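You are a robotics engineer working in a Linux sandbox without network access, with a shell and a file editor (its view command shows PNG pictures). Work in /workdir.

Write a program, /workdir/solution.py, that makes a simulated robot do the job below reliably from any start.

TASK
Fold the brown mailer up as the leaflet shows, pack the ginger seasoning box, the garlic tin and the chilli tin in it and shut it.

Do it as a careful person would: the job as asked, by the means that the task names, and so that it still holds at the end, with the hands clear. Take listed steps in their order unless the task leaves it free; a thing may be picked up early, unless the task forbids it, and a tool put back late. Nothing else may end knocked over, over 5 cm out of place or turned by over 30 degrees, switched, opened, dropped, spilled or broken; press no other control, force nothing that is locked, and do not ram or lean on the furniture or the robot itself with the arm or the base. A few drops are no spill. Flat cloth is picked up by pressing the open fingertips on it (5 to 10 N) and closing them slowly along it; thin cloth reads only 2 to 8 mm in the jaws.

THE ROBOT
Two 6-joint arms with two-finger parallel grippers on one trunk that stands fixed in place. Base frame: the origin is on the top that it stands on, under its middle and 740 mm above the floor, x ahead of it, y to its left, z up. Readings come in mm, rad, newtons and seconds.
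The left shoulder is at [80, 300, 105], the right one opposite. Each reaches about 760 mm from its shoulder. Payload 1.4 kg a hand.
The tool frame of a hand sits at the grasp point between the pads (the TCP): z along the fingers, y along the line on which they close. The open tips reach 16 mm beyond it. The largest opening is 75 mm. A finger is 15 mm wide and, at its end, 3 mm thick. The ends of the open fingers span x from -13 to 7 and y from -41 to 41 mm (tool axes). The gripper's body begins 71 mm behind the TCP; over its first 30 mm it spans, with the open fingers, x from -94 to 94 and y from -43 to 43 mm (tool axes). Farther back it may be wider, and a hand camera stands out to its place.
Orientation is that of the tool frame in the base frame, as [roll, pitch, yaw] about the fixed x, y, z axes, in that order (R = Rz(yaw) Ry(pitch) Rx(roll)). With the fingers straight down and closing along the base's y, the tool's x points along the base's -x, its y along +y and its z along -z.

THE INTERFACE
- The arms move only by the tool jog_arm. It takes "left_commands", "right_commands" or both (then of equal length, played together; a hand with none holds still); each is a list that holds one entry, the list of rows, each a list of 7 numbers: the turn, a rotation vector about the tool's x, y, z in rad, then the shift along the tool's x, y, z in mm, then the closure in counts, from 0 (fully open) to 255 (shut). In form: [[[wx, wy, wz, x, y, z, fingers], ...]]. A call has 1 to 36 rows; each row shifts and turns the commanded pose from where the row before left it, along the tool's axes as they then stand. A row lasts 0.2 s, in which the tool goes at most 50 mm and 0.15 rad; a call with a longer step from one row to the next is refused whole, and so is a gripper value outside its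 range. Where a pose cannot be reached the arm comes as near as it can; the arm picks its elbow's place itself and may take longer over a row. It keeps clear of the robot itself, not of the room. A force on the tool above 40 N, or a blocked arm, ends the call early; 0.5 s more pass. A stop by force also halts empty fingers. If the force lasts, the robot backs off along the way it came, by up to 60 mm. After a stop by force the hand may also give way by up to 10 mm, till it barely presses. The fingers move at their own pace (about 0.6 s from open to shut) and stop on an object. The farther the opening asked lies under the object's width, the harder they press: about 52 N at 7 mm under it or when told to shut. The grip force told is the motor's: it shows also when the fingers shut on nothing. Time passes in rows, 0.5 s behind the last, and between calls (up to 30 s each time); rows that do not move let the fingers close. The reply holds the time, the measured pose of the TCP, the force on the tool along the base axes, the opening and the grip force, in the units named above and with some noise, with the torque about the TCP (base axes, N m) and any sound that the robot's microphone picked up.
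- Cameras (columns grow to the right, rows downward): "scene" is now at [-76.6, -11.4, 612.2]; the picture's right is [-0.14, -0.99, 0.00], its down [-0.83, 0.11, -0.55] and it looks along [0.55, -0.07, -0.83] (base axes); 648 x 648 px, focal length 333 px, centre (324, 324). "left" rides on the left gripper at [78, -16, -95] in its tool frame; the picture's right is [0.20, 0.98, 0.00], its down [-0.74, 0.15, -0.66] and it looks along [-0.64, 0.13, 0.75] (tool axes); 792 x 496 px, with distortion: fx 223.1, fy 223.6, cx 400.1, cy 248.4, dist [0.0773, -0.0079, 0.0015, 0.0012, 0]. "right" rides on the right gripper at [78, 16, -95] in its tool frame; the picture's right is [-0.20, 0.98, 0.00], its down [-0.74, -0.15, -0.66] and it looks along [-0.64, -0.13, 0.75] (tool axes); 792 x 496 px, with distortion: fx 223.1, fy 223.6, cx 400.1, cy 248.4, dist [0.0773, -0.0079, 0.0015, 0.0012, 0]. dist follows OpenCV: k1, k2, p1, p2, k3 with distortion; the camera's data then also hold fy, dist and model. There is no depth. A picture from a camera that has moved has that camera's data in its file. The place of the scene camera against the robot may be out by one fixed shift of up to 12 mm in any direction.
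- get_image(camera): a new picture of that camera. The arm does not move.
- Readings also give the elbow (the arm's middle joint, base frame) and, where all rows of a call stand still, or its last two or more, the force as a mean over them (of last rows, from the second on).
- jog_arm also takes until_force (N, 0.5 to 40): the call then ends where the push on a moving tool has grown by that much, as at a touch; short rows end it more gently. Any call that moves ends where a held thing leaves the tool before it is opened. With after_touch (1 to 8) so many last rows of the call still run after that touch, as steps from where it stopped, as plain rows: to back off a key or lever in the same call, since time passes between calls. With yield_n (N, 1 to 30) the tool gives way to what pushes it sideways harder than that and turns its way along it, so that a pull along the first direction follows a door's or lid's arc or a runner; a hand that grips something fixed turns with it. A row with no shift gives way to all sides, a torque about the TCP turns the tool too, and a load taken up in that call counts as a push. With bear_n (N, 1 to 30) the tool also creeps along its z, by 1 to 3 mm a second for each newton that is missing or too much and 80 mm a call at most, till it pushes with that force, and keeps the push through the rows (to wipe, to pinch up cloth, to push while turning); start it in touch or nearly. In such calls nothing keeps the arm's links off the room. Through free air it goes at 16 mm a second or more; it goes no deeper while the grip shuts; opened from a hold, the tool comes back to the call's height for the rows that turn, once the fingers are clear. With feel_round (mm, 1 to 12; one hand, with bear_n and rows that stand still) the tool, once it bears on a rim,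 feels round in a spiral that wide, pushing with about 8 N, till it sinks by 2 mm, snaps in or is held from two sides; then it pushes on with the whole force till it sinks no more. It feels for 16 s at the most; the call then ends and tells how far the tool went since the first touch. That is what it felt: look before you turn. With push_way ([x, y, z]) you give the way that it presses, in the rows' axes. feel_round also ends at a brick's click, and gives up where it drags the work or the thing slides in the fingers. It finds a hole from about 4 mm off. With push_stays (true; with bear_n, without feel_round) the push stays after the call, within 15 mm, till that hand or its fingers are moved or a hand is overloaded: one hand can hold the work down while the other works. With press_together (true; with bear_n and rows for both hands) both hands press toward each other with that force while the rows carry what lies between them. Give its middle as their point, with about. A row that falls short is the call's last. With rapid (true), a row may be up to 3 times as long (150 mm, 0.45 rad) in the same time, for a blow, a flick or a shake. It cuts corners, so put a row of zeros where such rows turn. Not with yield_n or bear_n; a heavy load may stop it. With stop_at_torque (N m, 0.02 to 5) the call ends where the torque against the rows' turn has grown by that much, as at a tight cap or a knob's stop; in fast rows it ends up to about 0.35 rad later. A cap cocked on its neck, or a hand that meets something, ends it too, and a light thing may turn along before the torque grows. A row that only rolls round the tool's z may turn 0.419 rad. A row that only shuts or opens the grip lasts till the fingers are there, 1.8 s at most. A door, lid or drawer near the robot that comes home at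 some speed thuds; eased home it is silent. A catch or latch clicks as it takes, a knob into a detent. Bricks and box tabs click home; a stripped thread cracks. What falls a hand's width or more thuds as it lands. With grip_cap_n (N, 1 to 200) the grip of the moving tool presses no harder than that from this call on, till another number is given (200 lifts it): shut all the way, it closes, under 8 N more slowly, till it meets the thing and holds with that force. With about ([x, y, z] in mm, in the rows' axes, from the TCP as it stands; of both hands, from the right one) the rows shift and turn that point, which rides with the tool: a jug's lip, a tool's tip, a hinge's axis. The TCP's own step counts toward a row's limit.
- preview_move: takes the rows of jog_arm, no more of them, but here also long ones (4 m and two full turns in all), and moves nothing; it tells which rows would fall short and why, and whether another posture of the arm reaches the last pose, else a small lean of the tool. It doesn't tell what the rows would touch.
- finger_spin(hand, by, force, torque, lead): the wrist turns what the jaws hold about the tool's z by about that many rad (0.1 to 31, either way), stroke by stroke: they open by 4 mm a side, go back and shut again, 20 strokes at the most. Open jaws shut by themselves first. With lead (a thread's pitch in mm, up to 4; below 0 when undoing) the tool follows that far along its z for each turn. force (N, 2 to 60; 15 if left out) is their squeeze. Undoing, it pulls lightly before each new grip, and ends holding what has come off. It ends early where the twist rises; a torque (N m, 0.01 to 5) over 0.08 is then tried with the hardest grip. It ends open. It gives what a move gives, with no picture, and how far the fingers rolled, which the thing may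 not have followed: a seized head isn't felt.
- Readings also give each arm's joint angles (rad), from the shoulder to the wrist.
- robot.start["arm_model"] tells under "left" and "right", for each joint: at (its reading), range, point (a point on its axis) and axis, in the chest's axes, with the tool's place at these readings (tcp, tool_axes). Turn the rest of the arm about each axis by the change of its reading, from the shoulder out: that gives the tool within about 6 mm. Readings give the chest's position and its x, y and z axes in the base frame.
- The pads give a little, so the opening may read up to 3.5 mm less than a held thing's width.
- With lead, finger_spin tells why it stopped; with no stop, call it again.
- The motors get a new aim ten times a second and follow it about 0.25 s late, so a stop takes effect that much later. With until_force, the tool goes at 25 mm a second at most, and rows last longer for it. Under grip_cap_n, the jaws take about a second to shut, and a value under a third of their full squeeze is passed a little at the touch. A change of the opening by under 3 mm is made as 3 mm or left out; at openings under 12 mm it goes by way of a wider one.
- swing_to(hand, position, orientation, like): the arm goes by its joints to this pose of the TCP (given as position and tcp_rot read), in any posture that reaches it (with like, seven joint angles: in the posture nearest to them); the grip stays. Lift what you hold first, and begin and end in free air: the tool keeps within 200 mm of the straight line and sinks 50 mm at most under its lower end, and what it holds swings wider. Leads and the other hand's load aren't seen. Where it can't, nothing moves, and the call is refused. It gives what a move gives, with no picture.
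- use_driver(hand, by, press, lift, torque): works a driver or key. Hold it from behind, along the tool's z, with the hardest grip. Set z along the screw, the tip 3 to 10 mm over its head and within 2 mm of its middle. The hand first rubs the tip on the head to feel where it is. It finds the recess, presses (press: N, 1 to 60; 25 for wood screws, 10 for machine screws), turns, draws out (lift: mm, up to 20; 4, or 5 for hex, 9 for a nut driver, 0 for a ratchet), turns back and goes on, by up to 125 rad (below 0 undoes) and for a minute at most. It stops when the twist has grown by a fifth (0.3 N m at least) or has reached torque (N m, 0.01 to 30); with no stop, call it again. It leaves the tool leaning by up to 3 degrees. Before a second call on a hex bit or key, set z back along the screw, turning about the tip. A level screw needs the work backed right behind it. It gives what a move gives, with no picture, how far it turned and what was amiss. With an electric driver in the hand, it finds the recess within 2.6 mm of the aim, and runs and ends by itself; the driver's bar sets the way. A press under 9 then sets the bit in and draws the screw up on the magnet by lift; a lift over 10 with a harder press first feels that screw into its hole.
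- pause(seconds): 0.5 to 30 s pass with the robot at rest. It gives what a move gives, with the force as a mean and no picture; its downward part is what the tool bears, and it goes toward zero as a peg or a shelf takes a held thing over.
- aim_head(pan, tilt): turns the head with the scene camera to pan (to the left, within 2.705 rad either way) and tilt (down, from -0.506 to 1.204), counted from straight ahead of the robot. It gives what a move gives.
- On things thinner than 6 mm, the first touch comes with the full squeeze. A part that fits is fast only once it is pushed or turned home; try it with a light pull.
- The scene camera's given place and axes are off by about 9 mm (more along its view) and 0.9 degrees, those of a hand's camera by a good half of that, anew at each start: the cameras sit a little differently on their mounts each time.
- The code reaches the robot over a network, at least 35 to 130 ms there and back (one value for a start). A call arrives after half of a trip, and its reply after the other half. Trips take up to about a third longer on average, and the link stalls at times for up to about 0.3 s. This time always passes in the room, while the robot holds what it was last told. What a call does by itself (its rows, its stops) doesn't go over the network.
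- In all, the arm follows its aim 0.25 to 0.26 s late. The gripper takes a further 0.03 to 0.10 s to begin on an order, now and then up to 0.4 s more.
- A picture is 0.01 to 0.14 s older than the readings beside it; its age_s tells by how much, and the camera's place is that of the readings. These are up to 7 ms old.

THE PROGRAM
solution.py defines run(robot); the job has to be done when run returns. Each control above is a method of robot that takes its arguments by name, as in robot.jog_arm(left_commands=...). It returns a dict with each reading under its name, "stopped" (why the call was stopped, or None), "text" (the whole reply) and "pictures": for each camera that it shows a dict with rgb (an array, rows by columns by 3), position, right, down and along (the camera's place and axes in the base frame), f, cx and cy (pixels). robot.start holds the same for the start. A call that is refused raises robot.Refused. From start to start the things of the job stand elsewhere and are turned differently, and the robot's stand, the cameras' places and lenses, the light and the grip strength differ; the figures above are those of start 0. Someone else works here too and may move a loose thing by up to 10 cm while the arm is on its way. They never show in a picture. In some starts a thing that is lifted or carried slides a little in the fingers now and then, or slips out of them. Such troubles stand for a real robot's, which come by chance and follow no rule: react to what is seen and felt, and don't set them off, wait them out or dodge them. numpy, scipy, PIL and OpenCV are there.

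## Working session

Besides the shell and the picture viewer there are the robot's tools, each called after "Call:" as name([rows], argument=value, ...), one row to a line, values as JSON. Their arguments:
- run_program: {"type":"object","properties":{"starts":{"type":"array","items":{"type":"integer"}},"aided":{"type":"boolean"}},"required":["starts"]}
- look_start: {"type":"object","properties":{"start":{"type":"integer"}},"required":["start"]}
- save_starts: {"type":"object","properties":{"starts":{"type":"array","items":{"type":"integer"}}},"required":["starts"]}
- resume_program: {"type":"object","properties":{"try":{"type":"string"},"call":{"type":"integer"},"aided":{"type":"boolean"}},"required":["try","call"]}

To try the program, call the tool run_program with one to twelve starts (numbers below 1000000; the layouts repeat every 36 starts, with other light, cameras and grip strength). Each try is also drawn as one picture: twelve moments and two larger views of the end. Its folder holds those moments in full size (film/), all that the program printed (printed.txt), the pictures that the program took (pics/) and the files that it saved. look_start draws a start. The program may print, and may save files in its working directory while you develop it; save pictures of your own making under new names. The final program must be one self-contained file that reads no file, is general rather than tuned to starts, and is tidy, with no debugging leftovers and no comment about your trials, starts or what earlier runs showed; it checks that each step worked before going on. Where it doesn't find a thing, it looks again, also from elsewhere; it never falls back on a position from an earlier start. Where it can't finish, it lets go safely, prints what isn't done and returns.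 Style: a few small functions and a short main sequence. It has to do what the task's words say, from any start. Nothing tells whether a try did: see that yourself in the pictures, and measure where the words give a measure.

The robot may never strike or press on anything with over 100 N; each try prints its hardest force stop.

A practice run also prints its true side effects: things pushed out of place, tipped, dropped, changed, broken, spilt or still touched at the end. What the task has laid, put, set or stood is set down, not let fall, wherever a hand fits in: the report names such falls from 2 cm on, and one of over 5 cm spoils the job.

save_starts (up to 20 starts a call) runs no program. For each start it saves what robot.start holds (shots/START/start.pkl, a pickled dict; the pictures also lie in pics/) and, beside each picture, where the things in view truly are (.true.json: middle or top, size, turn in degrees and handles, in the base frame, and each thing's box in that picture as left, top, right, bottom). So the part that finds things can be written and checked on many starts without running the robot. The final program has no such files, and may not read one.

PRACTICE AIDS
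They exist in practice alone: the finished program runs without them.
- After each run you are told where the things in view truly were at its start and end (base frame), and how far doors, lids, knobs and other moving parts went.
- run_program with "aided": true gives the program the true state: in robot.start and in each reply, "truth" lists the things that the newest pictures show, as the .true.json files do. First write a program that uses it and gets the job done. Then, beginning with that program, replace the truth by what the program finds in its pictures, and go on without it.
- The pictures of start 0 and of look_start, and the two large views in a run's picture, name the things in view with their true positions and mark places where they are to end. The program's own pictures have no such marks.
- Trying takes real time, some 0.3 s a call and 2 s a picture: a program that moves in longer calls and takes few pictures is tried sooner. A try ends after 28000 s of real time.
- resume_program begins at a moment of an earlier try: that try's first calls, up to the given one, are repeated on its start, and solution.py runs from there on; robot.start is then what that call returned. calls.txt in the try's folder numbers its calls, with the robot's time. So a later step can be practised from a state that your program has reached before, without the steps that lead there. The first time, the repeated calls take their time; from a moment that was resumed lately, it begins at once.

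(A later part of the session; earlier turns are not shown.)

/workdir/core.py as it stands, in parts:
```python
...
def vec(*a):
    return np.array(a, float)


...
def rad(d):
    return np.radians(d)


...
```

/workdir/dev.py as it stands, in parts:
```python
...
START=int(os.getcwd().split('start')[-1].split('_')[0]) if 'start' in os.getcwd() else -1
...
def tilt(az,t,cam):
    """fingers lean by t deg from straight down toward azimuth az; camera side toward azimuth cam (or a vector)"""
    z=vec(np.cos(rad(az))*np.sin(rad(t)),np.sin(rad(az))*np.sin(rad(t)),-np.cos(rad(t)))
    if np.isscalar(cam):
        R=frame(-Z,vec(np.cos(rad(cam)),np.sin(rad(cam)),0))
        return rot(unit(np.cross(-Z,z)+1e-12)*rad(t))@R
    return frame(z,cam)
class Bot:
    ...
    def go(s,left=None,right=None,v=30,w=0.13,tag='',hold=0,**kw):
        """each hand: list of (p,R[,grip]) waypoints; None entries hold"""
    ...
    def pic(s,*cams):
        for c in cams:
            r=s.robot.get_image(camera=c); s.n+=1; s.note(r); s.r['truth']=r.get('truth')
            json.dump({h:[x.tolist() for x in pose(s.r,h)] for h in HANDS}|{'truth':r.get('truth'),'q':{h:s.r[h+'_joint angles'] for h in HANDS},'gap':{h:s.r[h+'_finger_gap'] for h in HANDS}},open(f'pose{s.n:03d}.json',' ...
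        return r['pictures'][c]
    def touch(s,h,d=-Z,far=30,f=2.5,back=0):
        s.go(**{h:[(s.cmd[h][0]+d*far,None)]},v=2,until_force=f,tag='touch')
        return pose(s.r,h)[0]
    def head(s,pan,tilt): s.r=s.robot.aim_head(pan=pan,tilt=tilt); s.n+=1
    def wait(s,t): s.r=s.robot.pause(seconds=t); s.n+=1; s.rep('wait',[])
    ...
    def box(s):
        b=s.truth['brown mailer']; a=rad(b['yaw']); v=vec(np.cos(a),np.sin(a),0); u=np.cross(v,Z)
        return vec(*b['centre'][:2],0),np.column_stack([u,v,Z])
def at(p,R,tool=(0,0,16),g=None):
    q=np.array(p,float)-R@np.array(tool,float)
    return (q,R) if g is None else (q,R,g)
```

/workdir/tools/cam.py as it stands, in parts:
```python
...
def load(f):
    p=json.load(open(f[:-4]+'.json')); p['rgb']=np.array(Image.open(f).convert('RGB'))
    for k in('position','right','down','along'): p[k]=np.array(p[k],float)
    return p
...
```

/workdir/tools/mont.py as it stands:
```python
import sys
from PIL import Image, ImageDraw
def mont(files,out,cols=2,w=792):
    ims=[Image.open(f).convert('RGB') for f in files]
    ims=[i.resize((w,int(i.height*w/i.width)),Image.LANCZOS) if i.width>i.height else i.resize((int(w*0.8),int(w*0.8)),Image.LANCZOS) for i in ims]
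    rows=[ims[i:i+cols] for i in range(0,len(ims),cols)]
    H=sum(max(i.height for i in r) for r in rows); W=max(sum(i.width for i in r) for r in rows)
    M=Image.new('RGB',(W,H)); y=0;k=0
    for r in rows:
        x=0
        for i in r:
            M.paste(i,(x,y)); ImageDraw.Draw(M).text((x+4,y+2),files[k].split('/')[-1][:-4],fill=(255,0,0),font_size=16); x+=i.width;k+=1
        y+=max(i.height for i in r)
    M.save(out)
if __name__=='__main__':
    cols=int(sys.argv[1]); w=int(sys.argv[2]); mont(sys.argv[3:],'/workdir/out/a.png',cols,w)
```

```bash
cd /workdir; ls runs/009_start23/pics/*.png runs/009_start23/film; python3 tools/mont.py 2 792 $(ls runs/009_start23/pics/*left.png | sed -n 2p) $(ls runs/009_start23/pics/*scene.png | tail -1)
```

```text
runs/009_start23/pics/000_left.png
runs/009_start23/pics/000_right.png
runs/009_start23/pics/000_scene.png
runs/009_start23/pics/002_scene.png
runs/009_start23/pics/008_left.png
runs/009_start23/pics/030_scene.png
runs/009_start23/pics/031_left.png

runs/009_start23/film:
00_0s.png
01_1s.png
02_7s.png
03_13s.png
04_19s.png
05_25s.png
06_38s.png
07_45s.png
08_45s.png
09_50s.png
10_61s.png
11_61s.png
```

View /workdir/out/a.png

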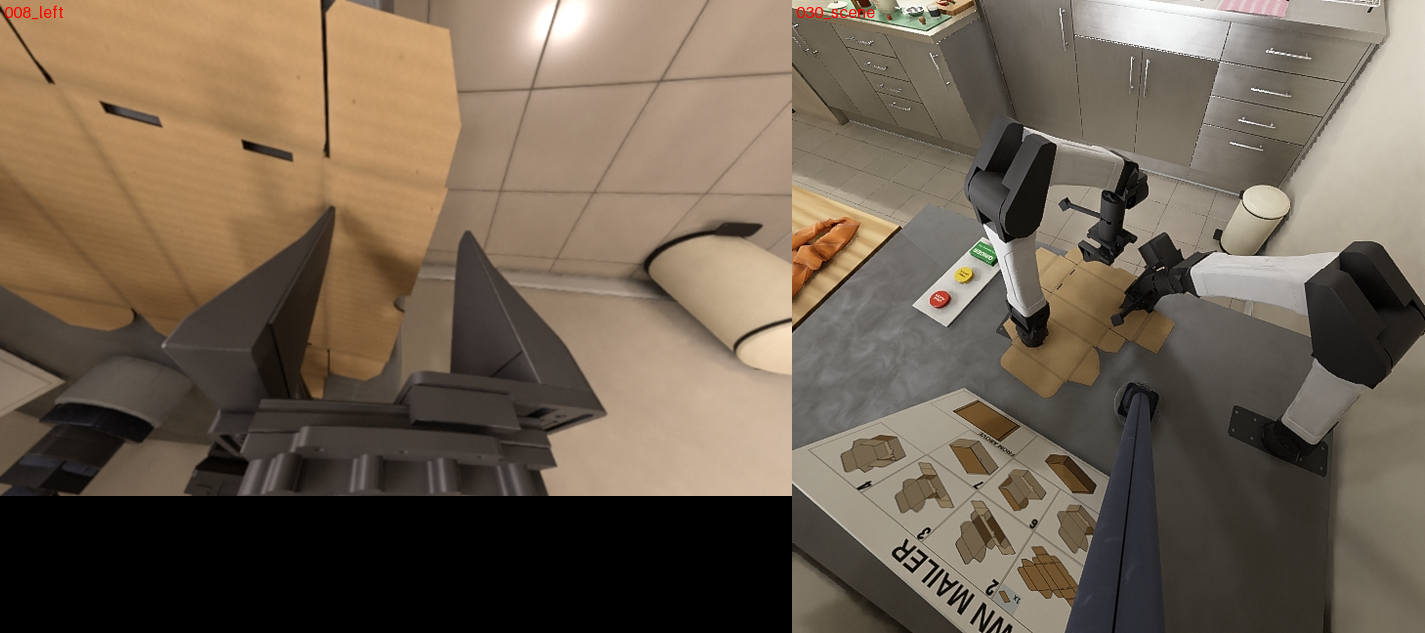

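```bash
cd /workdir; echo ------; cat core.py; echo ------; cat dev.py; echo -----; cat solution.py; ls runs
```

```text
------
import numpy as np
from scipy.spatial.transform import Rotation

X, Y, Z = np.eye(3)
HANDS = ('left', 'right')
SIDE = {'left': 1, 'right': -1}
Q_LOW = np.array([-2.58, -1.535, 0.035, -1.535, 0.035, -2.059])
Q_HIGH = np.array([3.01, 2.059, 3.054, 1.535, 3.106, 2.059])
WRIST = np.array([-44.0, 0.0, -166.3])
UPPER, FORE, FORE_BEND, LINK4 = 264.0, np.hypot(245, 60), np.arctan2(60, 245), 74.0


def vec(*a):
    return np.array(a, float)


def unit(v):
    return np.asarray(v, float) / np.linalg.norm(v)


def rot(v):
    return Rotation.from_rotvec(v).as_matrix()


def log(R):
    return Rotation.from_matrix(R).as_rotvec()


def rad(d):
    return np.radians(d)


def frame(z, x):
    """Tool axes with the fingers along z and the camera side toward x."""
    z = unit(z)
    y = unit(np.cross(z, x))
    return np.column_stack([np.cross(y, z), y, z])


def ik(hand, p, R):
    """Joint angles for a tool pose, and the least room to a limit (rad; below 0: out of reach)."""
    w = p + R @ WRIST - vec(60, 300 * SIDE[hand], 105)
    yaw = np.arctan2(w[1], w[0])
    e = vec(np.cos(yaw), np.sin(yaw), 0)
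    n = np.cross(Z, e)
    z = R[:, 2]
    pitch = np.arctan2(-z[2], z @ e)
    d = e * np.cos(pitch) - Z * np.sin(pitch)
    a, b = (w - LINK4 * d) @ e - 20, (w - LINK4 * d)[2]
    r = np.hypot(a, b)
    bend = np.arccos(np.clip((r * r - UPPER ** 2 - FORE ** 2) / (2 * UPPER * FORE), -1, 1))
    q2 = np.arctan2(a, b) - np.arctan2(FORE * np.sin(bend), UPPER + FORE * np.cos(bend))
    q3 = bend + FORE_BEND
    q4 = (pitch - (q2 + q3 - np.pi / 2) + np.pi) % (2 * np.pi) - np.pi
    swing = np.arcsin(np.clip(z @ n, -1, 1))
    x0 = np.cross(n, d)
    roll = np.arctan2(R[:, 0] @ np.cross(z, x0), R[:, 0] @ x0)
    s = -SIDE[hand]
    q = vec(s * yaw, q2, q3, q4, np.pi / 2 - s * swing, s * roll)
    return q, min((q - Q_LOW).min(), (Q_HIGH - q).min(), (UPPER + FORE - r) / 50)


def fk(hand, q):
    """Tool pose for joint angles, with the places of elbow, wrist pitch joint and wrist middle."""
    s = -SIDE[hand]
    R = rot(Z * s * q[0])
    shoulder = vec(60, 300 * SIDE[hand], 105) + R @ X * 20
    R = R @ rot(Y * q[1])
    elbow = shoulder + R @ Z * UPPER
    R = R @ rot(Y * (q[2] - np.pi / 2))
    pitch = elbow + R @ vec(245, 0, 60)
    R = R @ rot(Y * q[3])
    wrist = pitch + R @ X * LINK4
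    R = R @ rot(-Z * s * (q[4] - np.pi / 2)) @ rot(X * s * q[5]) @ rot(Y * np.pi / 2)
    return wrist - R @ WRIST, R, (elbow, pitch, wrist)
------
"""Development helpers (experiments with the truth)."""
import os, time, json
from core import *
np.set_printoptions(precision=1,suppress=True,linewidth=220)
START=int(os.getcwd().split('start')[-1].split('_')[0]) if 'start' in os.getcwd() else -1
def I(v): return '('+','.join(str(int(round(x))) for x in v)+')'
def pose(r,h): return np.array(r[h+'_position'],float), Rotation.from_euler('xyz',r[h+'_tcp_rot']).as_matrix()
def tilt(az,t,cam):
    """fingers lean by t deg from straight down toward azimuth az; camera side toward azimuth cam (or a vector)"""
    z=vec(np.cos(rad(az))*np.sin(rad(t)),np.sin(rad(az))*np.sin(rad(t)),-np.cos(rad(t)))
    if np.isscalar(cam):
        R=frame(-Z,vec(np.cos(rad(cam)),np.sin(rad(cam)),0))
        return rot(unit(np.cross(-Z,z)+1e-12)*rad(t))@R
    return frame(z,cam)
class Bot:
    def __init__(s,robot):
        s.robot=robot; s.r=robot.start; s.cmd={h:pose(s.r,h) for h in HANDS}
        s.g={h:int(round(np.clip(255*(1-s.r[h+'_finger_gap']/75),0,255))) for h in HANDS}
        s.g={h:255 if g>245 else 0 if g<5 else g for h,g in s.g.items()}
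        s.n=0; s.t0=time.time(); s.truth={}
        s.note(s.r)
    def note(s,r):
        for t in r.get('truth') or []: s.truth[t['name'].replace('brown mailer ','')]=t
    def ang(s):
        t={x['name'].replace('brown mailer ',''):x for x in s.r.get('truth') or []}
        short=lambda n:''.join(w[0] for w in n.split()).upper() if n!='lid' else 'lid'
        b=t.get('brown mailer')
        return (f"box{I(b['centre'])} {b['yaw']:.0f} t{b['tilt']} " if b else '')+' '.join(f"{short(n)}={x['now']:.0f}" for n,x in sorted(t.items()) if 'now' in x and abs(x['now'])>0.9)
    def go(s,left=None,right=None,v=30,w=0.13,tag='',hold=0,**kw):
        """each hand: list of (p,R[,grip]) waypoints; None entries hold"""
        plan={h:([x] if isinstance(x,tuple) else list(x)) for h,x in(('left',left),('right',right)) if x is not None}
        N=max(len(x) for x in plan.values()); rows={h:[] for h in plan}
        for k in range(N):
            seg={}; n=1
            for h,x in plan.items():
                p0,R0=s.cmd[h]; wp=x[k] if k<len(x) and x[k] is not None else (p0,R0)
                p,R=(p0 if wp[0] is None else np.array(wp[0],float)),(R0 if wp[1] is None else wp[1])
                if len(wp)>2:
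                    if wp[2]!=s.g[h]: n=max(n,3 if abs(wp[2]-s.g[h])>100 else 1)
                    s.g[h]=wp[2]
                q,m=ik(h,p,R)
                if m<0: print('   !! limit',h,p,np.degrees(q),round(m,2))
                seg[h]=(p-p0,log(R0.T@R),R0); s.cmd[h]=(p,R)
                n=max(n,int(np.ceil(max(np.linalg.norm(seg[h][0])/v,np.linalg.norm(seg[h][1])/w)-1e-6)))
            for h,(d,a,R) in seg.items():
                for i in range(n):
                    rows[h].append([*map(float,a/n),*map(float,R.T@d/n),int(s.g[h])]); R=R@rot(a/n)
        for h in rows: rows[h]+=[[0,0,0,0,0,0,int(s.g[h])]]*hold
        for i in range(0,len(rows[h]),36):
            s.r=s.robot.jog_arm(**{h+'_commands':[rows[h][i:i+36]] for h in rows},**kw); s.n+=1
            extra=[l for l in s.r['text'].split('\n') if not l.startswith(('clock','left_','right_','chest','head pan')) and 'joints allow' not in l and 'stops so far' not in l]
            extra=[l[:110] for l in extra if 'as much as was asked' not in l]
            if extra: print('   TEXT',extra)
            if s.r['stopped']:
                for h in rows: s.cmd[h]=pose(s.r,h)
                break
        s.note(s.r); s.rep(tag,list(plan)); return s.r
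    def rep(s,tag='',hands=HANDS):
        o=f"#{s.n} {tag}"
        for h in hands:
            p,R=pose(s.r,h); o+=f" {h[0].upper()}{I(p)} e{I(p-s.cmd[h][0])} F{I(s.r[h+'_wrist_force'])} g{s.r[h+'_finger_gap']:.0f}"
        print(o,'|',s.ang())
    def pic(s,*cams):
        for c in cams:
            r=s.robot.get_image(camera=c); s.n+=1; s.note(r); s.r['truth']=r.get('truth')
            json.dump({h:[x.tolist() for x in pose(s.r,h)] for h in HANDS}|{'truth':r.get('truth'),'q':{h:s.r[h+'_joint angles'] for h in HANDS},'gap':{h:s.r[h+'_finger_gap'] for h in HANDS}},open(f'pose{s.n:03d}.json','w'))
        return r['pictures'][c]
    def touch(s,h,d=-Z,far=30,f=2.5,back=0):
        s.go(**{h:[(s.cmd[h][0]+d*far,None)]},v=2,until_force=f,tag='touch')
        return pose(s.r,h)[0]
    def head(s,pan,tilt): s.r=s.robot.aim_head(pan=pan,tilt=tilt); s.n+=1
    def wait(s,t): s.r=s.robot.pause(seconds=t); s.n+=1; s.rep('wait',[])
    def swing(s,h,p,R):
        s.r=s.robot.swing_to(hand=h,position=list(map(float,p)),orientation=list(map(float,Rotation.from_matrix(R).as_euler('xyz')))); s.n+=1
        s.cmd[h]=(np.array(p,float),R); s.rep('swing',[h])
    def box(s):
        b=s.truth['brown mailer']; a=rad(b['yaw']); v=vec(np.cos(a),np.sin(a),0); u=np.cross(v,Z)
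        return vec(*b['centre'][:2],0),np.column_stack([u,v,Z])
def at(p,R,tool=(0,0,16),g=None):
    q=np.array(p,float)-R@np.array(tool,float)
    return (q,R) if g is None else (q,R,g)
-----
import sys; sys.path.insert(0,'/workdir')
from dev import *
def crease(b,angles,dwell):
    b.head(0.4,1.1); b.pic('scene')
    c,B=b.box(); P=lambda u,v,z:c+B@vec(u,v,z); A=b.truth['brown mailer']['yaw']-90
    Rr=tilt(75,35,165)
    b.go(right=[(P(0,-65,100),Rr,255),(P(0,-65,30),Rr)])
    p=b.touch('right'); b.go(right=[(p-Z*6,Rr)])
    c,B=b.box()
    Rl=tilt(A+180,12,A+90); s=np.sign(Rl[:,1]@B[:,0]); F=(0,s*37.5,16)
    T=lambda u,z:at(P(u,70,z),Rl,F)
    b.go(left=[T(135,50),T(135,-10)]); b.pic('left')
    arc=lambda a,r=53:T(56.5+r*np.cos(rad(a)),-10+r*np.sin(rad(a)))
    b.go(left=[arc(0)],v=4)
    b.go(left=[arc(10)],v=3)
    b.go(left=[arc(20)],v=3)
    b.go(left=[arc(30)],v=3)
    b.go(left=[arc(40)],v=3)
    for a in angles:
        z=35; u=56.5+z/np.tan(rad(a))+2
        b.go(left=[T(100,z),T(u,z)],v=8,hold=dwell,tag=f'push{a}')
        b.go(left=[T(125,z-10)],v=12,hold=2,tag='rel')
    b.pic('scene','left'); b.wait(5); b.wait(10)
def run(robot):
    b=Bot(robot)
    if START==23: crease(b,(70,90,110,125,140),0)
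    if START==59: crease(b,(90,90,90,120,120),10)
003_start31
004_start21
005_start0
005_start21
006_start0
006_start21
007_start21
008_start21
008_start57
008_start93
009_start23
009_start59
```

View /workdir/start0/pics/000_scene.png

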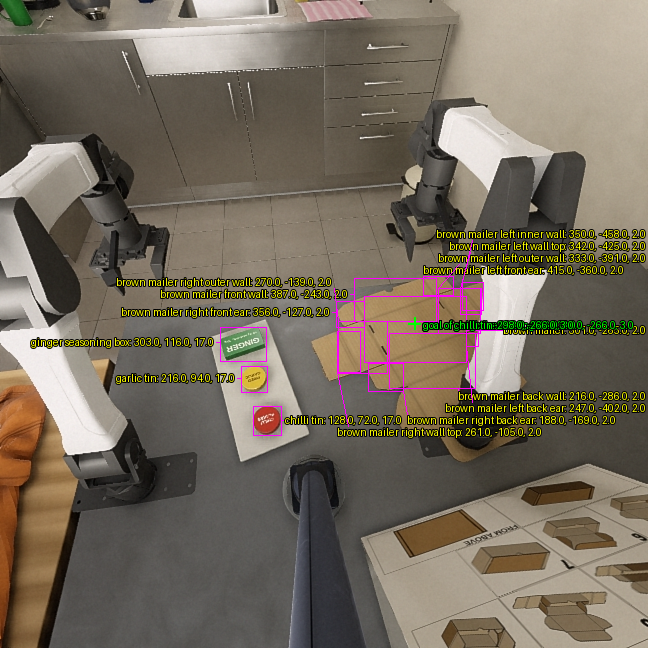

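```bash
cd /workdir; cat runs/009_start23/printed.txt | head -40; python3 -c "
import json
t=json.load(open('shots/23/pics/000_scene.true.json'))
for x in (t if isinstance(t,list) else t['things']): print(x)
" | cut -c1-330; cat tools/mont.py tools/crop.py
```

```text
#3  R(209,136,35) e(-5,-1,5) F(-1,-8,15) g0 | box(230,209,2) 78 t0 
#4 touch R(210,140,37) e(0,0,0) F(0,-2,5) g0 | box(230,212,2) 78 t0 
#5  R(209,142,36) e(-2,2,5) F(0,-4,6) g0 | box(230,214,2) 78 t0 
#6  L(340,262,16) e(-5,0,3) F(0,0,0) g75 | box(230,214,2) 78 t0 
#8  L(327,266,13) e(8,-1,0) F(3,0,3) g75 | box(227,215,2) 80 t0 
#9  L(318,268,21) e(0,1,-2) F(0,0,-1) g75 | box(227,215,2) 80 t0 
#10  L(317,268,30) e(1,0,-2) F(0,0,-1) g75 | box(227,215,2) 80 t0 
#11  L(313,269,38) e(1,1,-2) F(0,0,-1) g75 | box(227,215,2) 80 t0 
#12  L(309,271,46) e(2,1,-1) F(2,-1,-1) g75 | box(227,215,2) 80 t0 
#13 push70 L(282,276,58) e(0,1,0) F(1,0,0) g75 | box(227,215,2) 80 t0 
#14 rel L(332,265,48) e(-2,1,0) F(-2,1,0) g75 | box(227,215,2) 80 t0 
#15 push90 L(271,278,58) e(2,1,-1) F(2,-1,0) g75 | box(227,215,2) 80 t0 
#16 rel L(331,265,47) e(-3,1,-1) F(-1,0,0) g75 | box(227,215,2) 80 t0 
#17 push110 L(260,281,58) e(3,1,0) F(1,0,0) g75 | box(227,215,2) 80 t0 
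#18 rel L(333,264,50) e(-1,0,1) F(-2,1,0) g75 | box(227,215,2) 80 t0 
#19 push125 L(248,284,59) e(3,1,0) F(1,0,0) g75 | box(227,215,2) 80 t0 
#20 rel L(333,264,48) e(-1,0,-1) F(-1,0,0) g75 | box(227,215,2) 80 t0 
#21 push140 L(232,289,58) e(3,3,-1) F(2,-1,0) g75 | box(227,216,2) 80 t0 
#22 rel L(335,265,48) e(1,1,-1) F(-2,0,0) g75 | box(227,216,2) 80 t0 
#25 wait | box(227,216,2) 80 t0 
#26 wait | box(227,216,2) 80 t0 
{'name': 'brown mailer', 'centre': [229.0, 201.0, 2.0], 'size': [196.0, 113.0, 3.0], 'yaw': 77.0, 'tilt': 0, 'foot_top_z': [0.0, 3.0], 'box': [331, 297, 410, 373]}
{'name': 'ginger seasoning box', 'centre': [222.0, 558.0, 17.0], 'size': [85.0, 48.0, 17.0], 'yaw': 84.0, 'tilt': 0, 'foot_top_z': [8.0, 25.0], 'box': [263, 249, 292, 275]}
{'name': 'brown mailer inside', 'top': [225.0, 202.0, 3.0], 'size': [152.0, 86.0], 'yaw': 77.0}
{'name': 'garlic tin', 'centre': [133.0, 567.0, 17.0], 'size': [50.0, 50.0, 17.0], 'yaw': 84.0, 'tilt': 0, 'foot_top_z': [8.0, 25.0], 'box': [244, 268, 262, 284]}
{'name': 'chilli tin', 'centre': [43.0, 577.0, 17.0], 'size': [50.0, 50.0, 17.0], 'yaw': 84.0, 'tilt': 0, 'foot_top_z': [8.0, 25.0], 'box': [217, 283, 236, 300]}
{'name': 'brown mailer right front ear', 'centre': [340.0, 298.0, 2.0], 'handles': [[341.0, 318.0, 2.0]], 'moves': 'turns', 'axis': [0.97, -0.22, 0.0], 'pivot': [336.0, 273.0, 2.0], 'now': -0.0, 'shut_open': [90.0, 0.0], 'box': [355, 280, 380, 298]}
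{'name': 'brown mailer front wall', 'centre': [314.0, 181.0, 2.0], 'moves': 'turns', 'axis': [-0.22, -0.97, 0.0], 'pivot': [284.0, 188.0, 2.0], 'now': -0.0, 'shut_open': [90.0, 0.0], 'box': [364, 289, 428, 348]}
{'name': 'brown mailer right outer wall', 'centre': [258.0, 327.0, 2.0], 'moves': 'turns', 'axis': [0.97, -0.22, 0.0], 'pivot': [251.0, 297.0, 2.0], 'now': -0.0, 'shut_open': [90.0, 0.0], 'box': [322, 283, 363, 316]}
{'name': 'brown mailer right wall top', 'centre': [266.0, 361.0, 2.0], 'moves': 'turns', 'axis': [0.97, -0.22, 0.0], 'pivot': [265.0, 358.0, 2.0], 'now': 0.0, 'shut_open': [90.0, 0.0], 'box': [323, 282, 350, 298]}
{'name': 'brown mailer right inner wall', 'centre': [273.0, 395.0, 2.0], 'handles': [[278.0, 417.0, 2.0]], 'moves': 'turns', 'axis': [0.97, -0.22, 0.0], 'pivot': [266.0, 365.0, 2.0], 'now': 0.0, 'shut_open': [90.0, 0.0], 'box': [324, 270, 348, 295]}
{'name': 'brown mailer right back ear', 'centre': [171.0, 337.0, 2.0], 'handles': [[179.0, 355.0, 2.0]], 'moves': 'turns', 'axis': [0.97, -0.22, 0.0], 'pivot': [163.0, 313.0, 2.0], 'now': 0.0, 'shut_open': [90.0, 0.0], 'box': [321, 307, 330, 322]}
{'name': 'brown mailer left front ear', 'centre': [286.0, 64.0, 2.0], 'handles': [[278.0, 46.0, 2.0]], 'moves': 'turns', 'axis': [-0.97, 0.22, 0.0], 'pivot': [294.0, 88.0, 2.0], 'now': -0.0, 'shut_open': [90.0, 0.0], 'box': [411, 337, 437, 363]}
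{'name': 'brown mailer back wall', 'centre': [143.0, 220.0, 2.0], 'moves': 'turns', 'axis': [0.22, 0.97, 0.0], 'pivot': [174.0, 213.0, 2.0], 'now': -0.0, 'shut_open': [90.0, 0.0], 'box': [317, 317, 375, 386]}
{'name': 'brown mailer left outer wall', 'centre': [200.0, 74.0, 2.0], 'moves': 'turns', 'axis': [-0.97, 0.22, 0.0], 'pivot': [207.0, 105.0, 2.0], 'now': -0.0, 'shut_open': [90.0, 0.0], 'box': [376, 349, 429, 395]}
{'name': 'brown mailer right lid wing', 'centre': [83.0, 347.0, 2.0], 'handles': [[77.0, 372.0, 2.0]], 'moves': 'turns', 'axis': [0.97, -0.22, 0.0], 'pivot': [80.0, 324.0, 2.0], 'now': 0.0, 'shut_open': [90.0, 0.0], 'box': [276, 330, 283, 349]}
{'name': 'brown mailer left wall top', 'centre': [192.0, 40.0, 2.0], 'moves': 'turns', 'axis': [-0.97, 0.22, 0.0], 'pivot': [193.0, 43.0, 2.0], 'now': 0.0, 'shut_open': [90.0, 0.0], 'box': [394, 370, 429, 396]}
import sys
from PIL import Image, ImageDraw
def mont(files,out,cols=2,w=792):
    ims=[Image.open(f).convert('RGB') for f in files]
    ims=[i.resize((w,int(i.height*w/i.width)),Image.LANCZOS) if i.width>i.height else i.resize((int(w*0.8),int(w*0.8)),Image.LANCZOS) for i in ims]
    rows=[ims[i:i+cols] for i in range(0,len(ims),cols)]
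    H=sum(max(i.height for i in r) for r in rows); W=max(sum(i.width for i in r) for r in rows)
    M=Image.new('RGB',(W,H)); y=0;k=0
    for r in rows:
        x=0
        for i in r:
            M.paste(i,(x,y)); ImageDraw.Draw(M).text((x+4,y+2),files[k].split('/')[-1][:-4],fill=(255,0,0),font_size=16); x+=i.width;k+=1
        y+=max(i.height for i in r)
    M.save(out)
if __name__=='__main__':
    cols=int(sys.argv[1]); w=int(sys.argv[2]); mont(sys.argv[3:],'/workdir/out/a.png',cols,w)
import sys
from PIL import Image, ImageDraw
x0,y0,x1,y1,s,cols=map(int,sys.argv[1:7]); fs=sys.argv[7:]
w,h=(x1-x0)*s,(y1-y0)*s
M=Image.new('RGB',(w*min(cols,len(fs)),h*((len(fs)+cols-1)//cols)))
for i,f in enumerate(fs):
    M.paste(Image.open(f).convert('RGB').crop((x0,y0,x1,y1)).resize((w,h),Image.LANCZOS),(w*(i%cols),h*(i//cols)))
    ImageDraw.Draw(M).text((w*(i%cols)+3,h*(i//cols)+2),f.split('/')[-1][:-4],fill=(255,0,0),font_size=14)
M.save('/workdir/out/a.png')
```

```bash
cd /workdir; ls runs/009_start23 runs/009_start23/pics runs/009_start23/film; cat runs/009_start59/printed.txt | head -8; python3 tools/mont.py 2 792 runs/009_start23/pics/*left.png runs/009_start23/pics/*scene.png
```

```text
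runs/009_start23:
calls.txt
film
film.png
pics
pose002.json
pose007.json
pose023.json
pose024.json
printed.txt
solution.py

runs/009_start23/film:
00_0s.png
01_1s.png
02_7s.png
03_13s.png
04_19s.png
05_25s.png
06_38s.png
07_45s.png
08_45s.png
09_50s.png
10_61s.png
11_61s.png

runs/009_start23/pics:
000_left.json
000_left.png
000_right.json
000_right.png
000_scene.json
000_scene.png
002_scene.json
002_scene.png
008_left.json
008_left.png
030_scene.json
030_scene.png
031_left.json
031_left.png
#3  R(208,139,35) e(-6,1,5) F(-1,-2,8) g0 | box(230,210,2) 78 t0 
#4 touch R(209,142,37) e(0,0,0) F(2,0,2) g0 | box(230,212,2) 78 t0 
#5  R(210,142,36) e(1,1,5) F(-1,-3,4) g0 | box(230,213,2) 78 t0 
#6  L(336,260,16) e(-8,-1,3) F(0,-1,0) g75 | box(230,213,2) 78 t0 
#8  L(325,264,13) e(6,-2,0) F(3,-1,3) g75 | box(226,213,2) 80 t0 
#9  L(318,266,21) e(0,-1,-2) F(0,1,-1) g75 | box(226,213,2) 80 t0 
#10  L(316,267,30) e(0,0,-2) F(1,0,-2) g75 | box(226,213,2) 80 t0 
#11  L(312,268,37) e(0,0,-3) F(1,0,-1) g75 | box(226,213,2) 80 t0 
```

View /workdir/out/a.png

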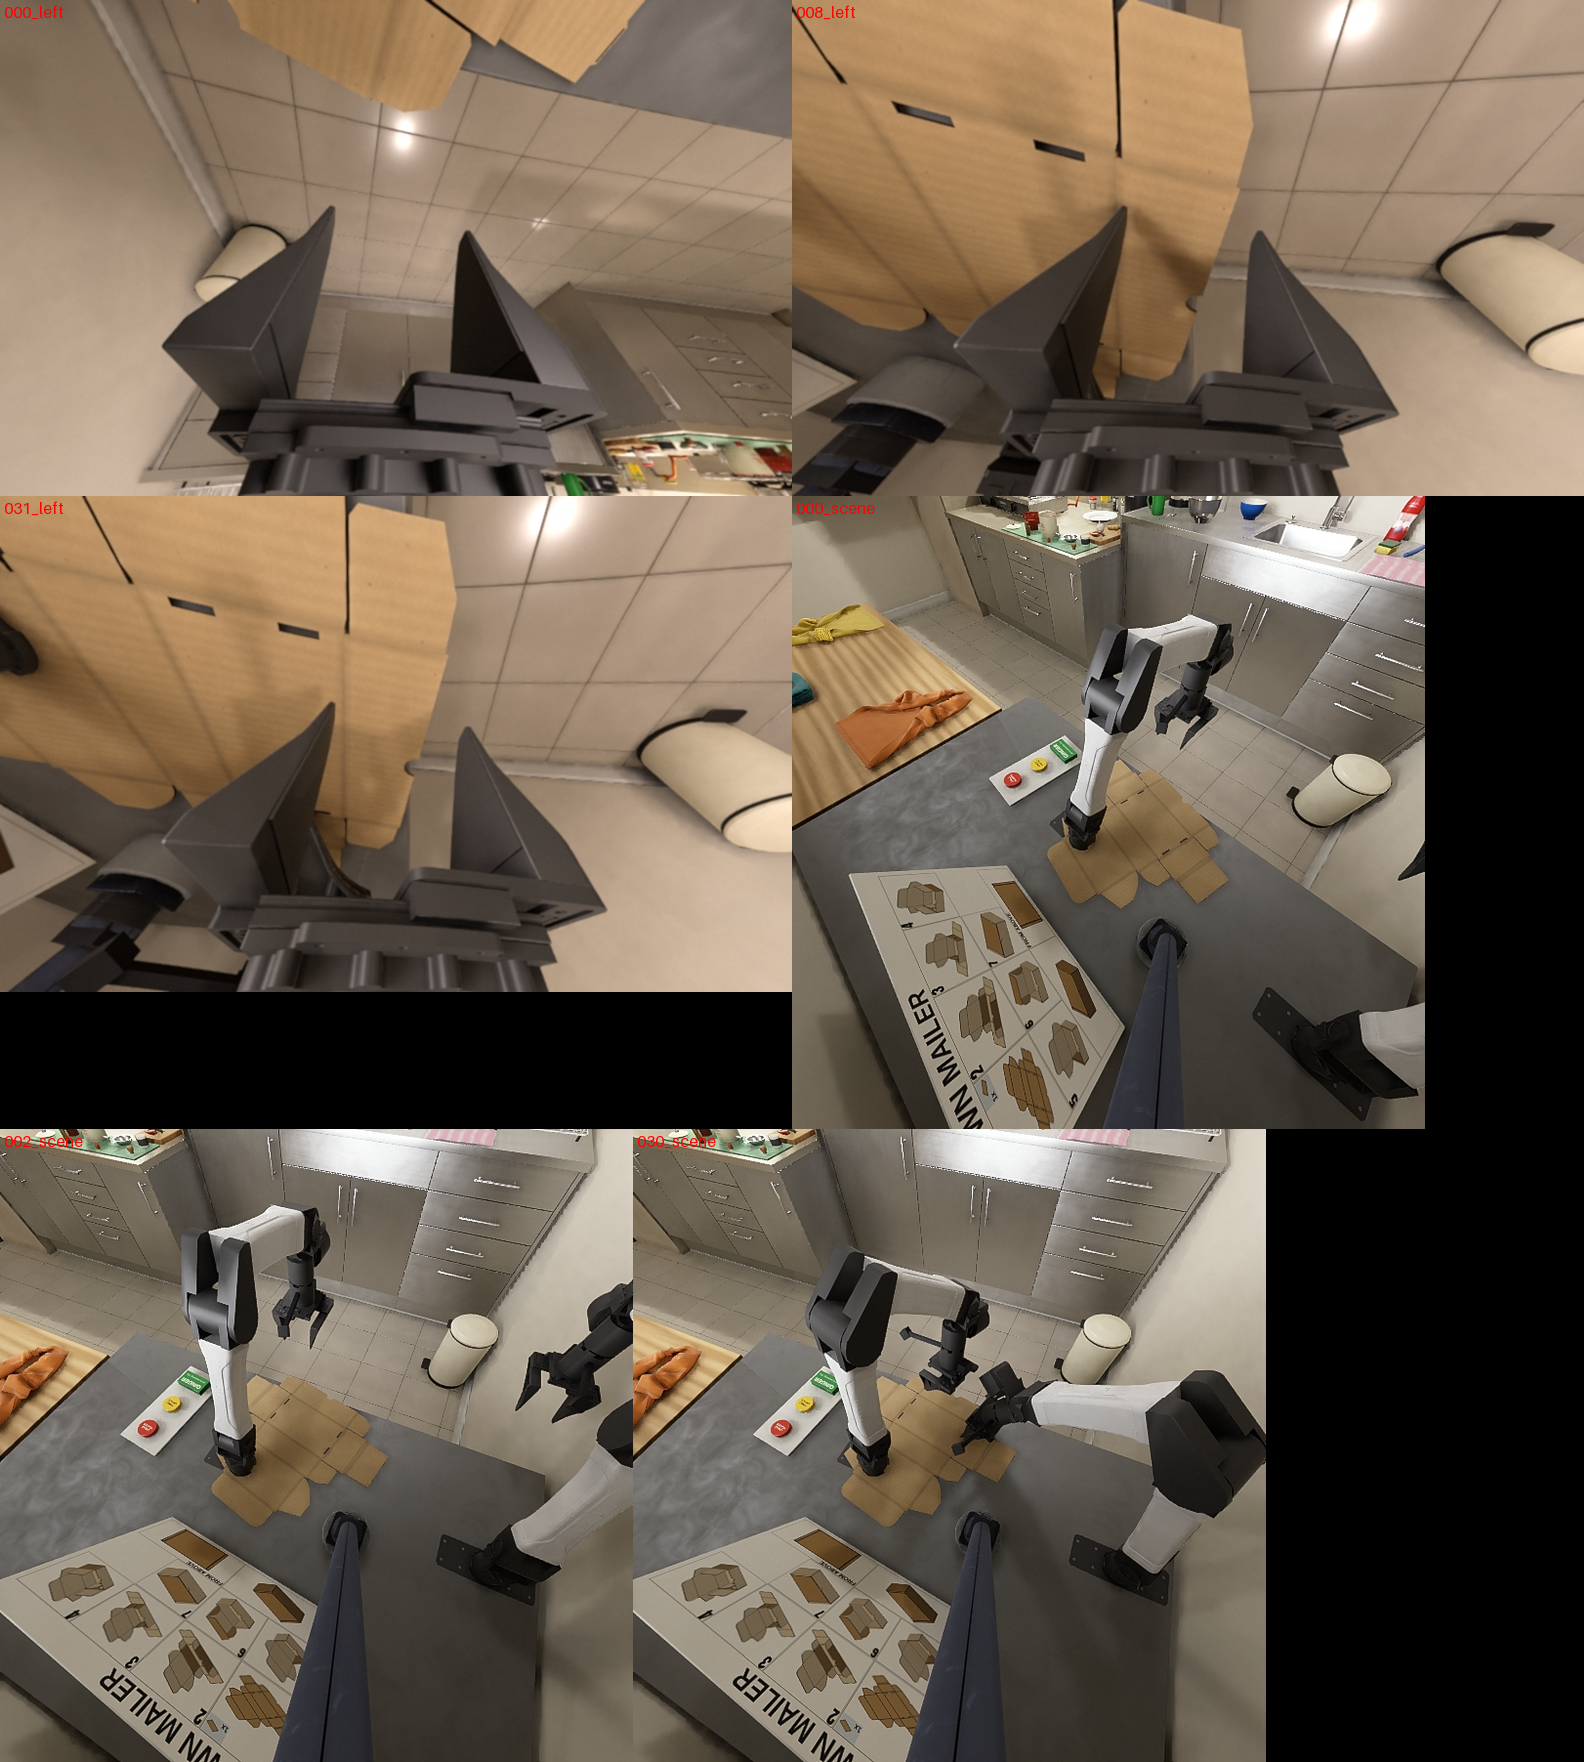

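```bash
cd /workdir; cat tools/cam.py; python3 - <<'E'
import sys,json; sys.path[:0]=['tools','.']
from cam import *; from core import *
import cv2
d='runs/009_start23/'
P=json.load(open(d+'pose023.json')); p,R=map(np.array,P['right']); print(p,R.round(2),P['gap'],np.degrees(P['q']['right']).round())
print(open(d+'pics/030_scene.json').read()[:600])
E
python3 tools/crop.py 230 200 450 380 5 1 runs/009_start23/pics/030_scene.png
```

```text
import json, numpy as np, cv2
from PIL import Image
def load(f):
    p=json.load(open(f[:-4]+'.json')); p['rgb']=np.array(Image.open(f).convert('RGB'))
    for k in('position','right','down','along'): p[k]=np.array(p[k],float)
    return p
def proj(p,X,C=None,R=None):
    R=np.array([p['right'],p['down'],p['along']]) if R is None else R
    C=p['position'] if C is None else C
    Y=(X-C)@R.T; z=np.maximum(Y[...,2],1e-3); x=Y[...,0]/z; y=Y[...,1]/z
    if 'dist' in p:
        k1,k2,p1,p2,k3=p['dist']; r2=np.minimum(x*x+y*y,5.0); f=1+k1*r2+k2*r2*r2
        x,y=x*f+2*p1*x*y+p2*(r2+2*x*x), y*f+p1*(r2+2*y*y)+2*p2*x*y
    return np.stack([x*p['f']+p['cx'],y*p.get('fy',p['f'])+p['cy']],-1)
def rect(p,c,yaw,s=2,ur=(-310,150),vr=(-250,250),z=3,C=None,R=None):
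    # box frame: u to front, v along yaw. picture: up = +u, left = +v
    ev=np.array([np.cos(yaw),np.sin(yaw),0]); eu=np.array([ev[1],-ev[0],0])
    u=ur[1]-np.arange((ur[1]-ur[0])*s)/s; v=vr[1]-np.arange((vr[1]-vr[0])*s)/s
    X=np.array([c[0],c[1],z])+u[:,None,None]*eu+v[None,:,None]*ev
    m=proj(p,X,C,R).astype(np.float32)
    return cv2.remap(p['rgb'],m[...,0],m[...,1],cv2.INTER_CUBIC)
[208.6 143.5  36.1] [[-0.97  0.21  0.14]
 [ 0.25  0.78  0.57]
 [ 0.01  0.59 -0.81]] {'left': 75.1, 'right': 0.0} [ 63.  21.   0. 112.  12.  82.  81.]
{"position": [-91.4, 29.1, 603.2], "right": [0.3897, -0.921, 0.0], "down": [-0.82, -0.3469, -0.4553], "along": [0.4193, 0.1774, -0.8903], "f": 264.1, "cx": 324.0, "cy": 324.0, "age_s": 0.041}
```

View /workdir/out/a.png

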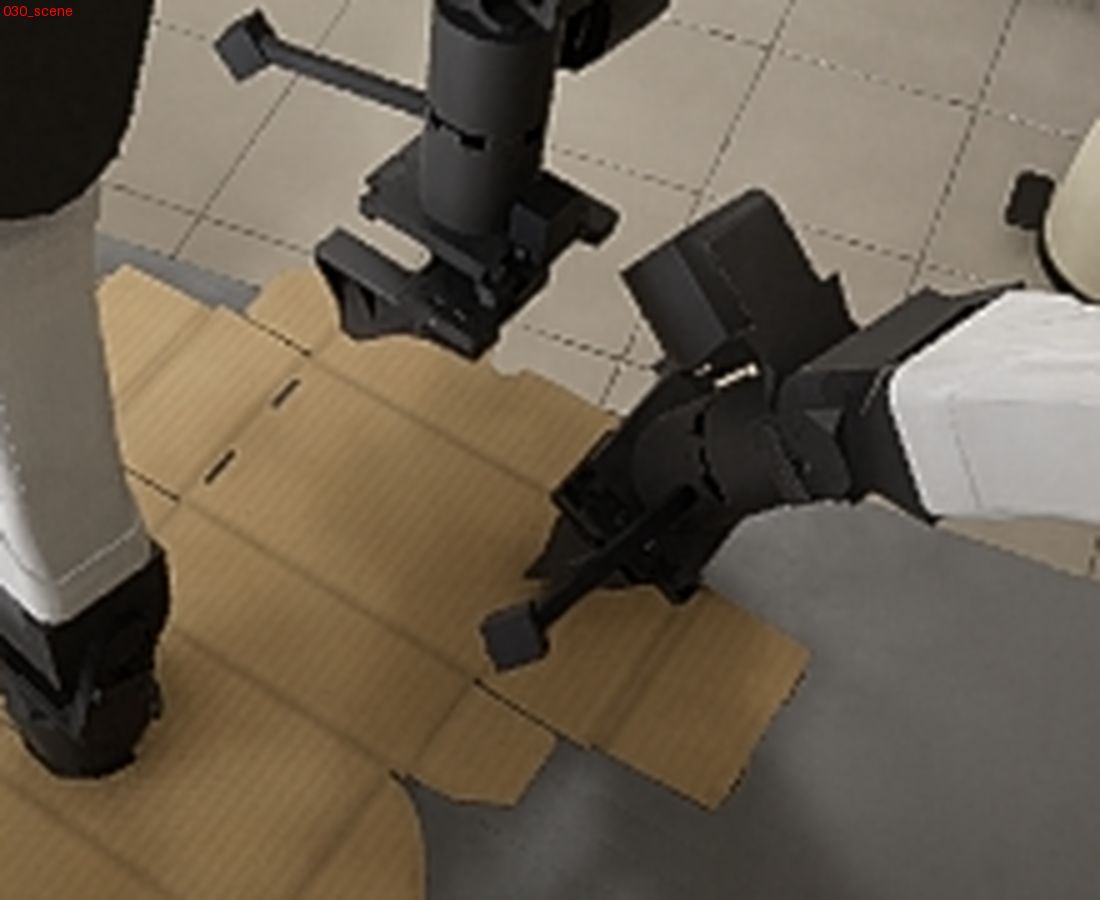

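```bash
cd /workdir; cat > solution.py <<'E'
import sys; sys.path.insert(0,'/workdir')
from dev import *
def probe(b,g):
    b.rep=lambda *a,**k:None
    for roll in (0,90,-90,45):
        o=f'g{g} roll{roll}:'
        for t in (0,15,30,45,60):
            if roll==0 and t>30 or roll==45 and t>45: continue
            R=tilt(60,t,240+roll); p=vec(230+t*.6,-30+t,0)
            pts=np.array([(x,y,16) for x in(-7,7) for y in((-3,3) if g else(-41,41))])
            low=-(pts@R.T)[:,2].min()
            b.go(right=[(p+Z*(low+70),R,g)],v=45); b.go(right=[(p+Z*(low+35),R,g)],v=20)
            z=b.touch('right',far=50,f=7)[2]
            o+=f' t{t}:{z-low:.1f}/{b.r["right_wrist_force"][2]:.0f}N'
            b.go(right=[(p+Z*(low+70),R,g)],v=45)
        print(o)
def crease(b,angles,dwell,holder=True):
    b.head(0.4,1.1); b.pic('scene')
    c,B=b.box(); P=lambda u,v,z:c+B@vec(u,v,z); A=b.truth['brown mailer']['yaw']-90
    if holder:
        Rr=tilt(70,30,250)
        b.go(right=[(P(-10,-70,100),Rr,255),(P(-10,-70,40),Rr)])
        p=b.touch('right',f=4); b.go(right=[(p-Z*4,Rr)])
    c,B=b.box()
    Rl=tilt(A+180,30,A+180)
    T=lambda u,z:at(P(u,70,z),Rl,(7,0,16),255)
    b.go(left=[T(140,50),T(140,-15)]); b.pic('left')
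    b.go(left=[T(107,-15)],v=6)
    b.go(left=[T(104,0)],v=4)
    b.go(left=[T(98,15)],v=4)
    b.go(left=[T(90,30)],v=4)
    b.pic('scene')
    for a in angles:
        z=35; u=56.5+z/np.tan(rad(a))+2
        b.go(left=[T(u,z)],v=8,hold=dwell,tag=f'push{a}')
        b.go(left=[T(max(u+25,88),30)],v=12,hold=2,tag='rel')
    b.pic('scene','left'); b.wait(5); b.wait(10)
def run(robot):
    b=Bot(robot)
    if START==23: probe(b,255)
    if START==131: probe(b,0)
    if START==59: crease(b,(60,90,110,125,140),0)
    if START==95: crease(b,(90,90,120,120),15,False)
E
```

```text
(no output)
```

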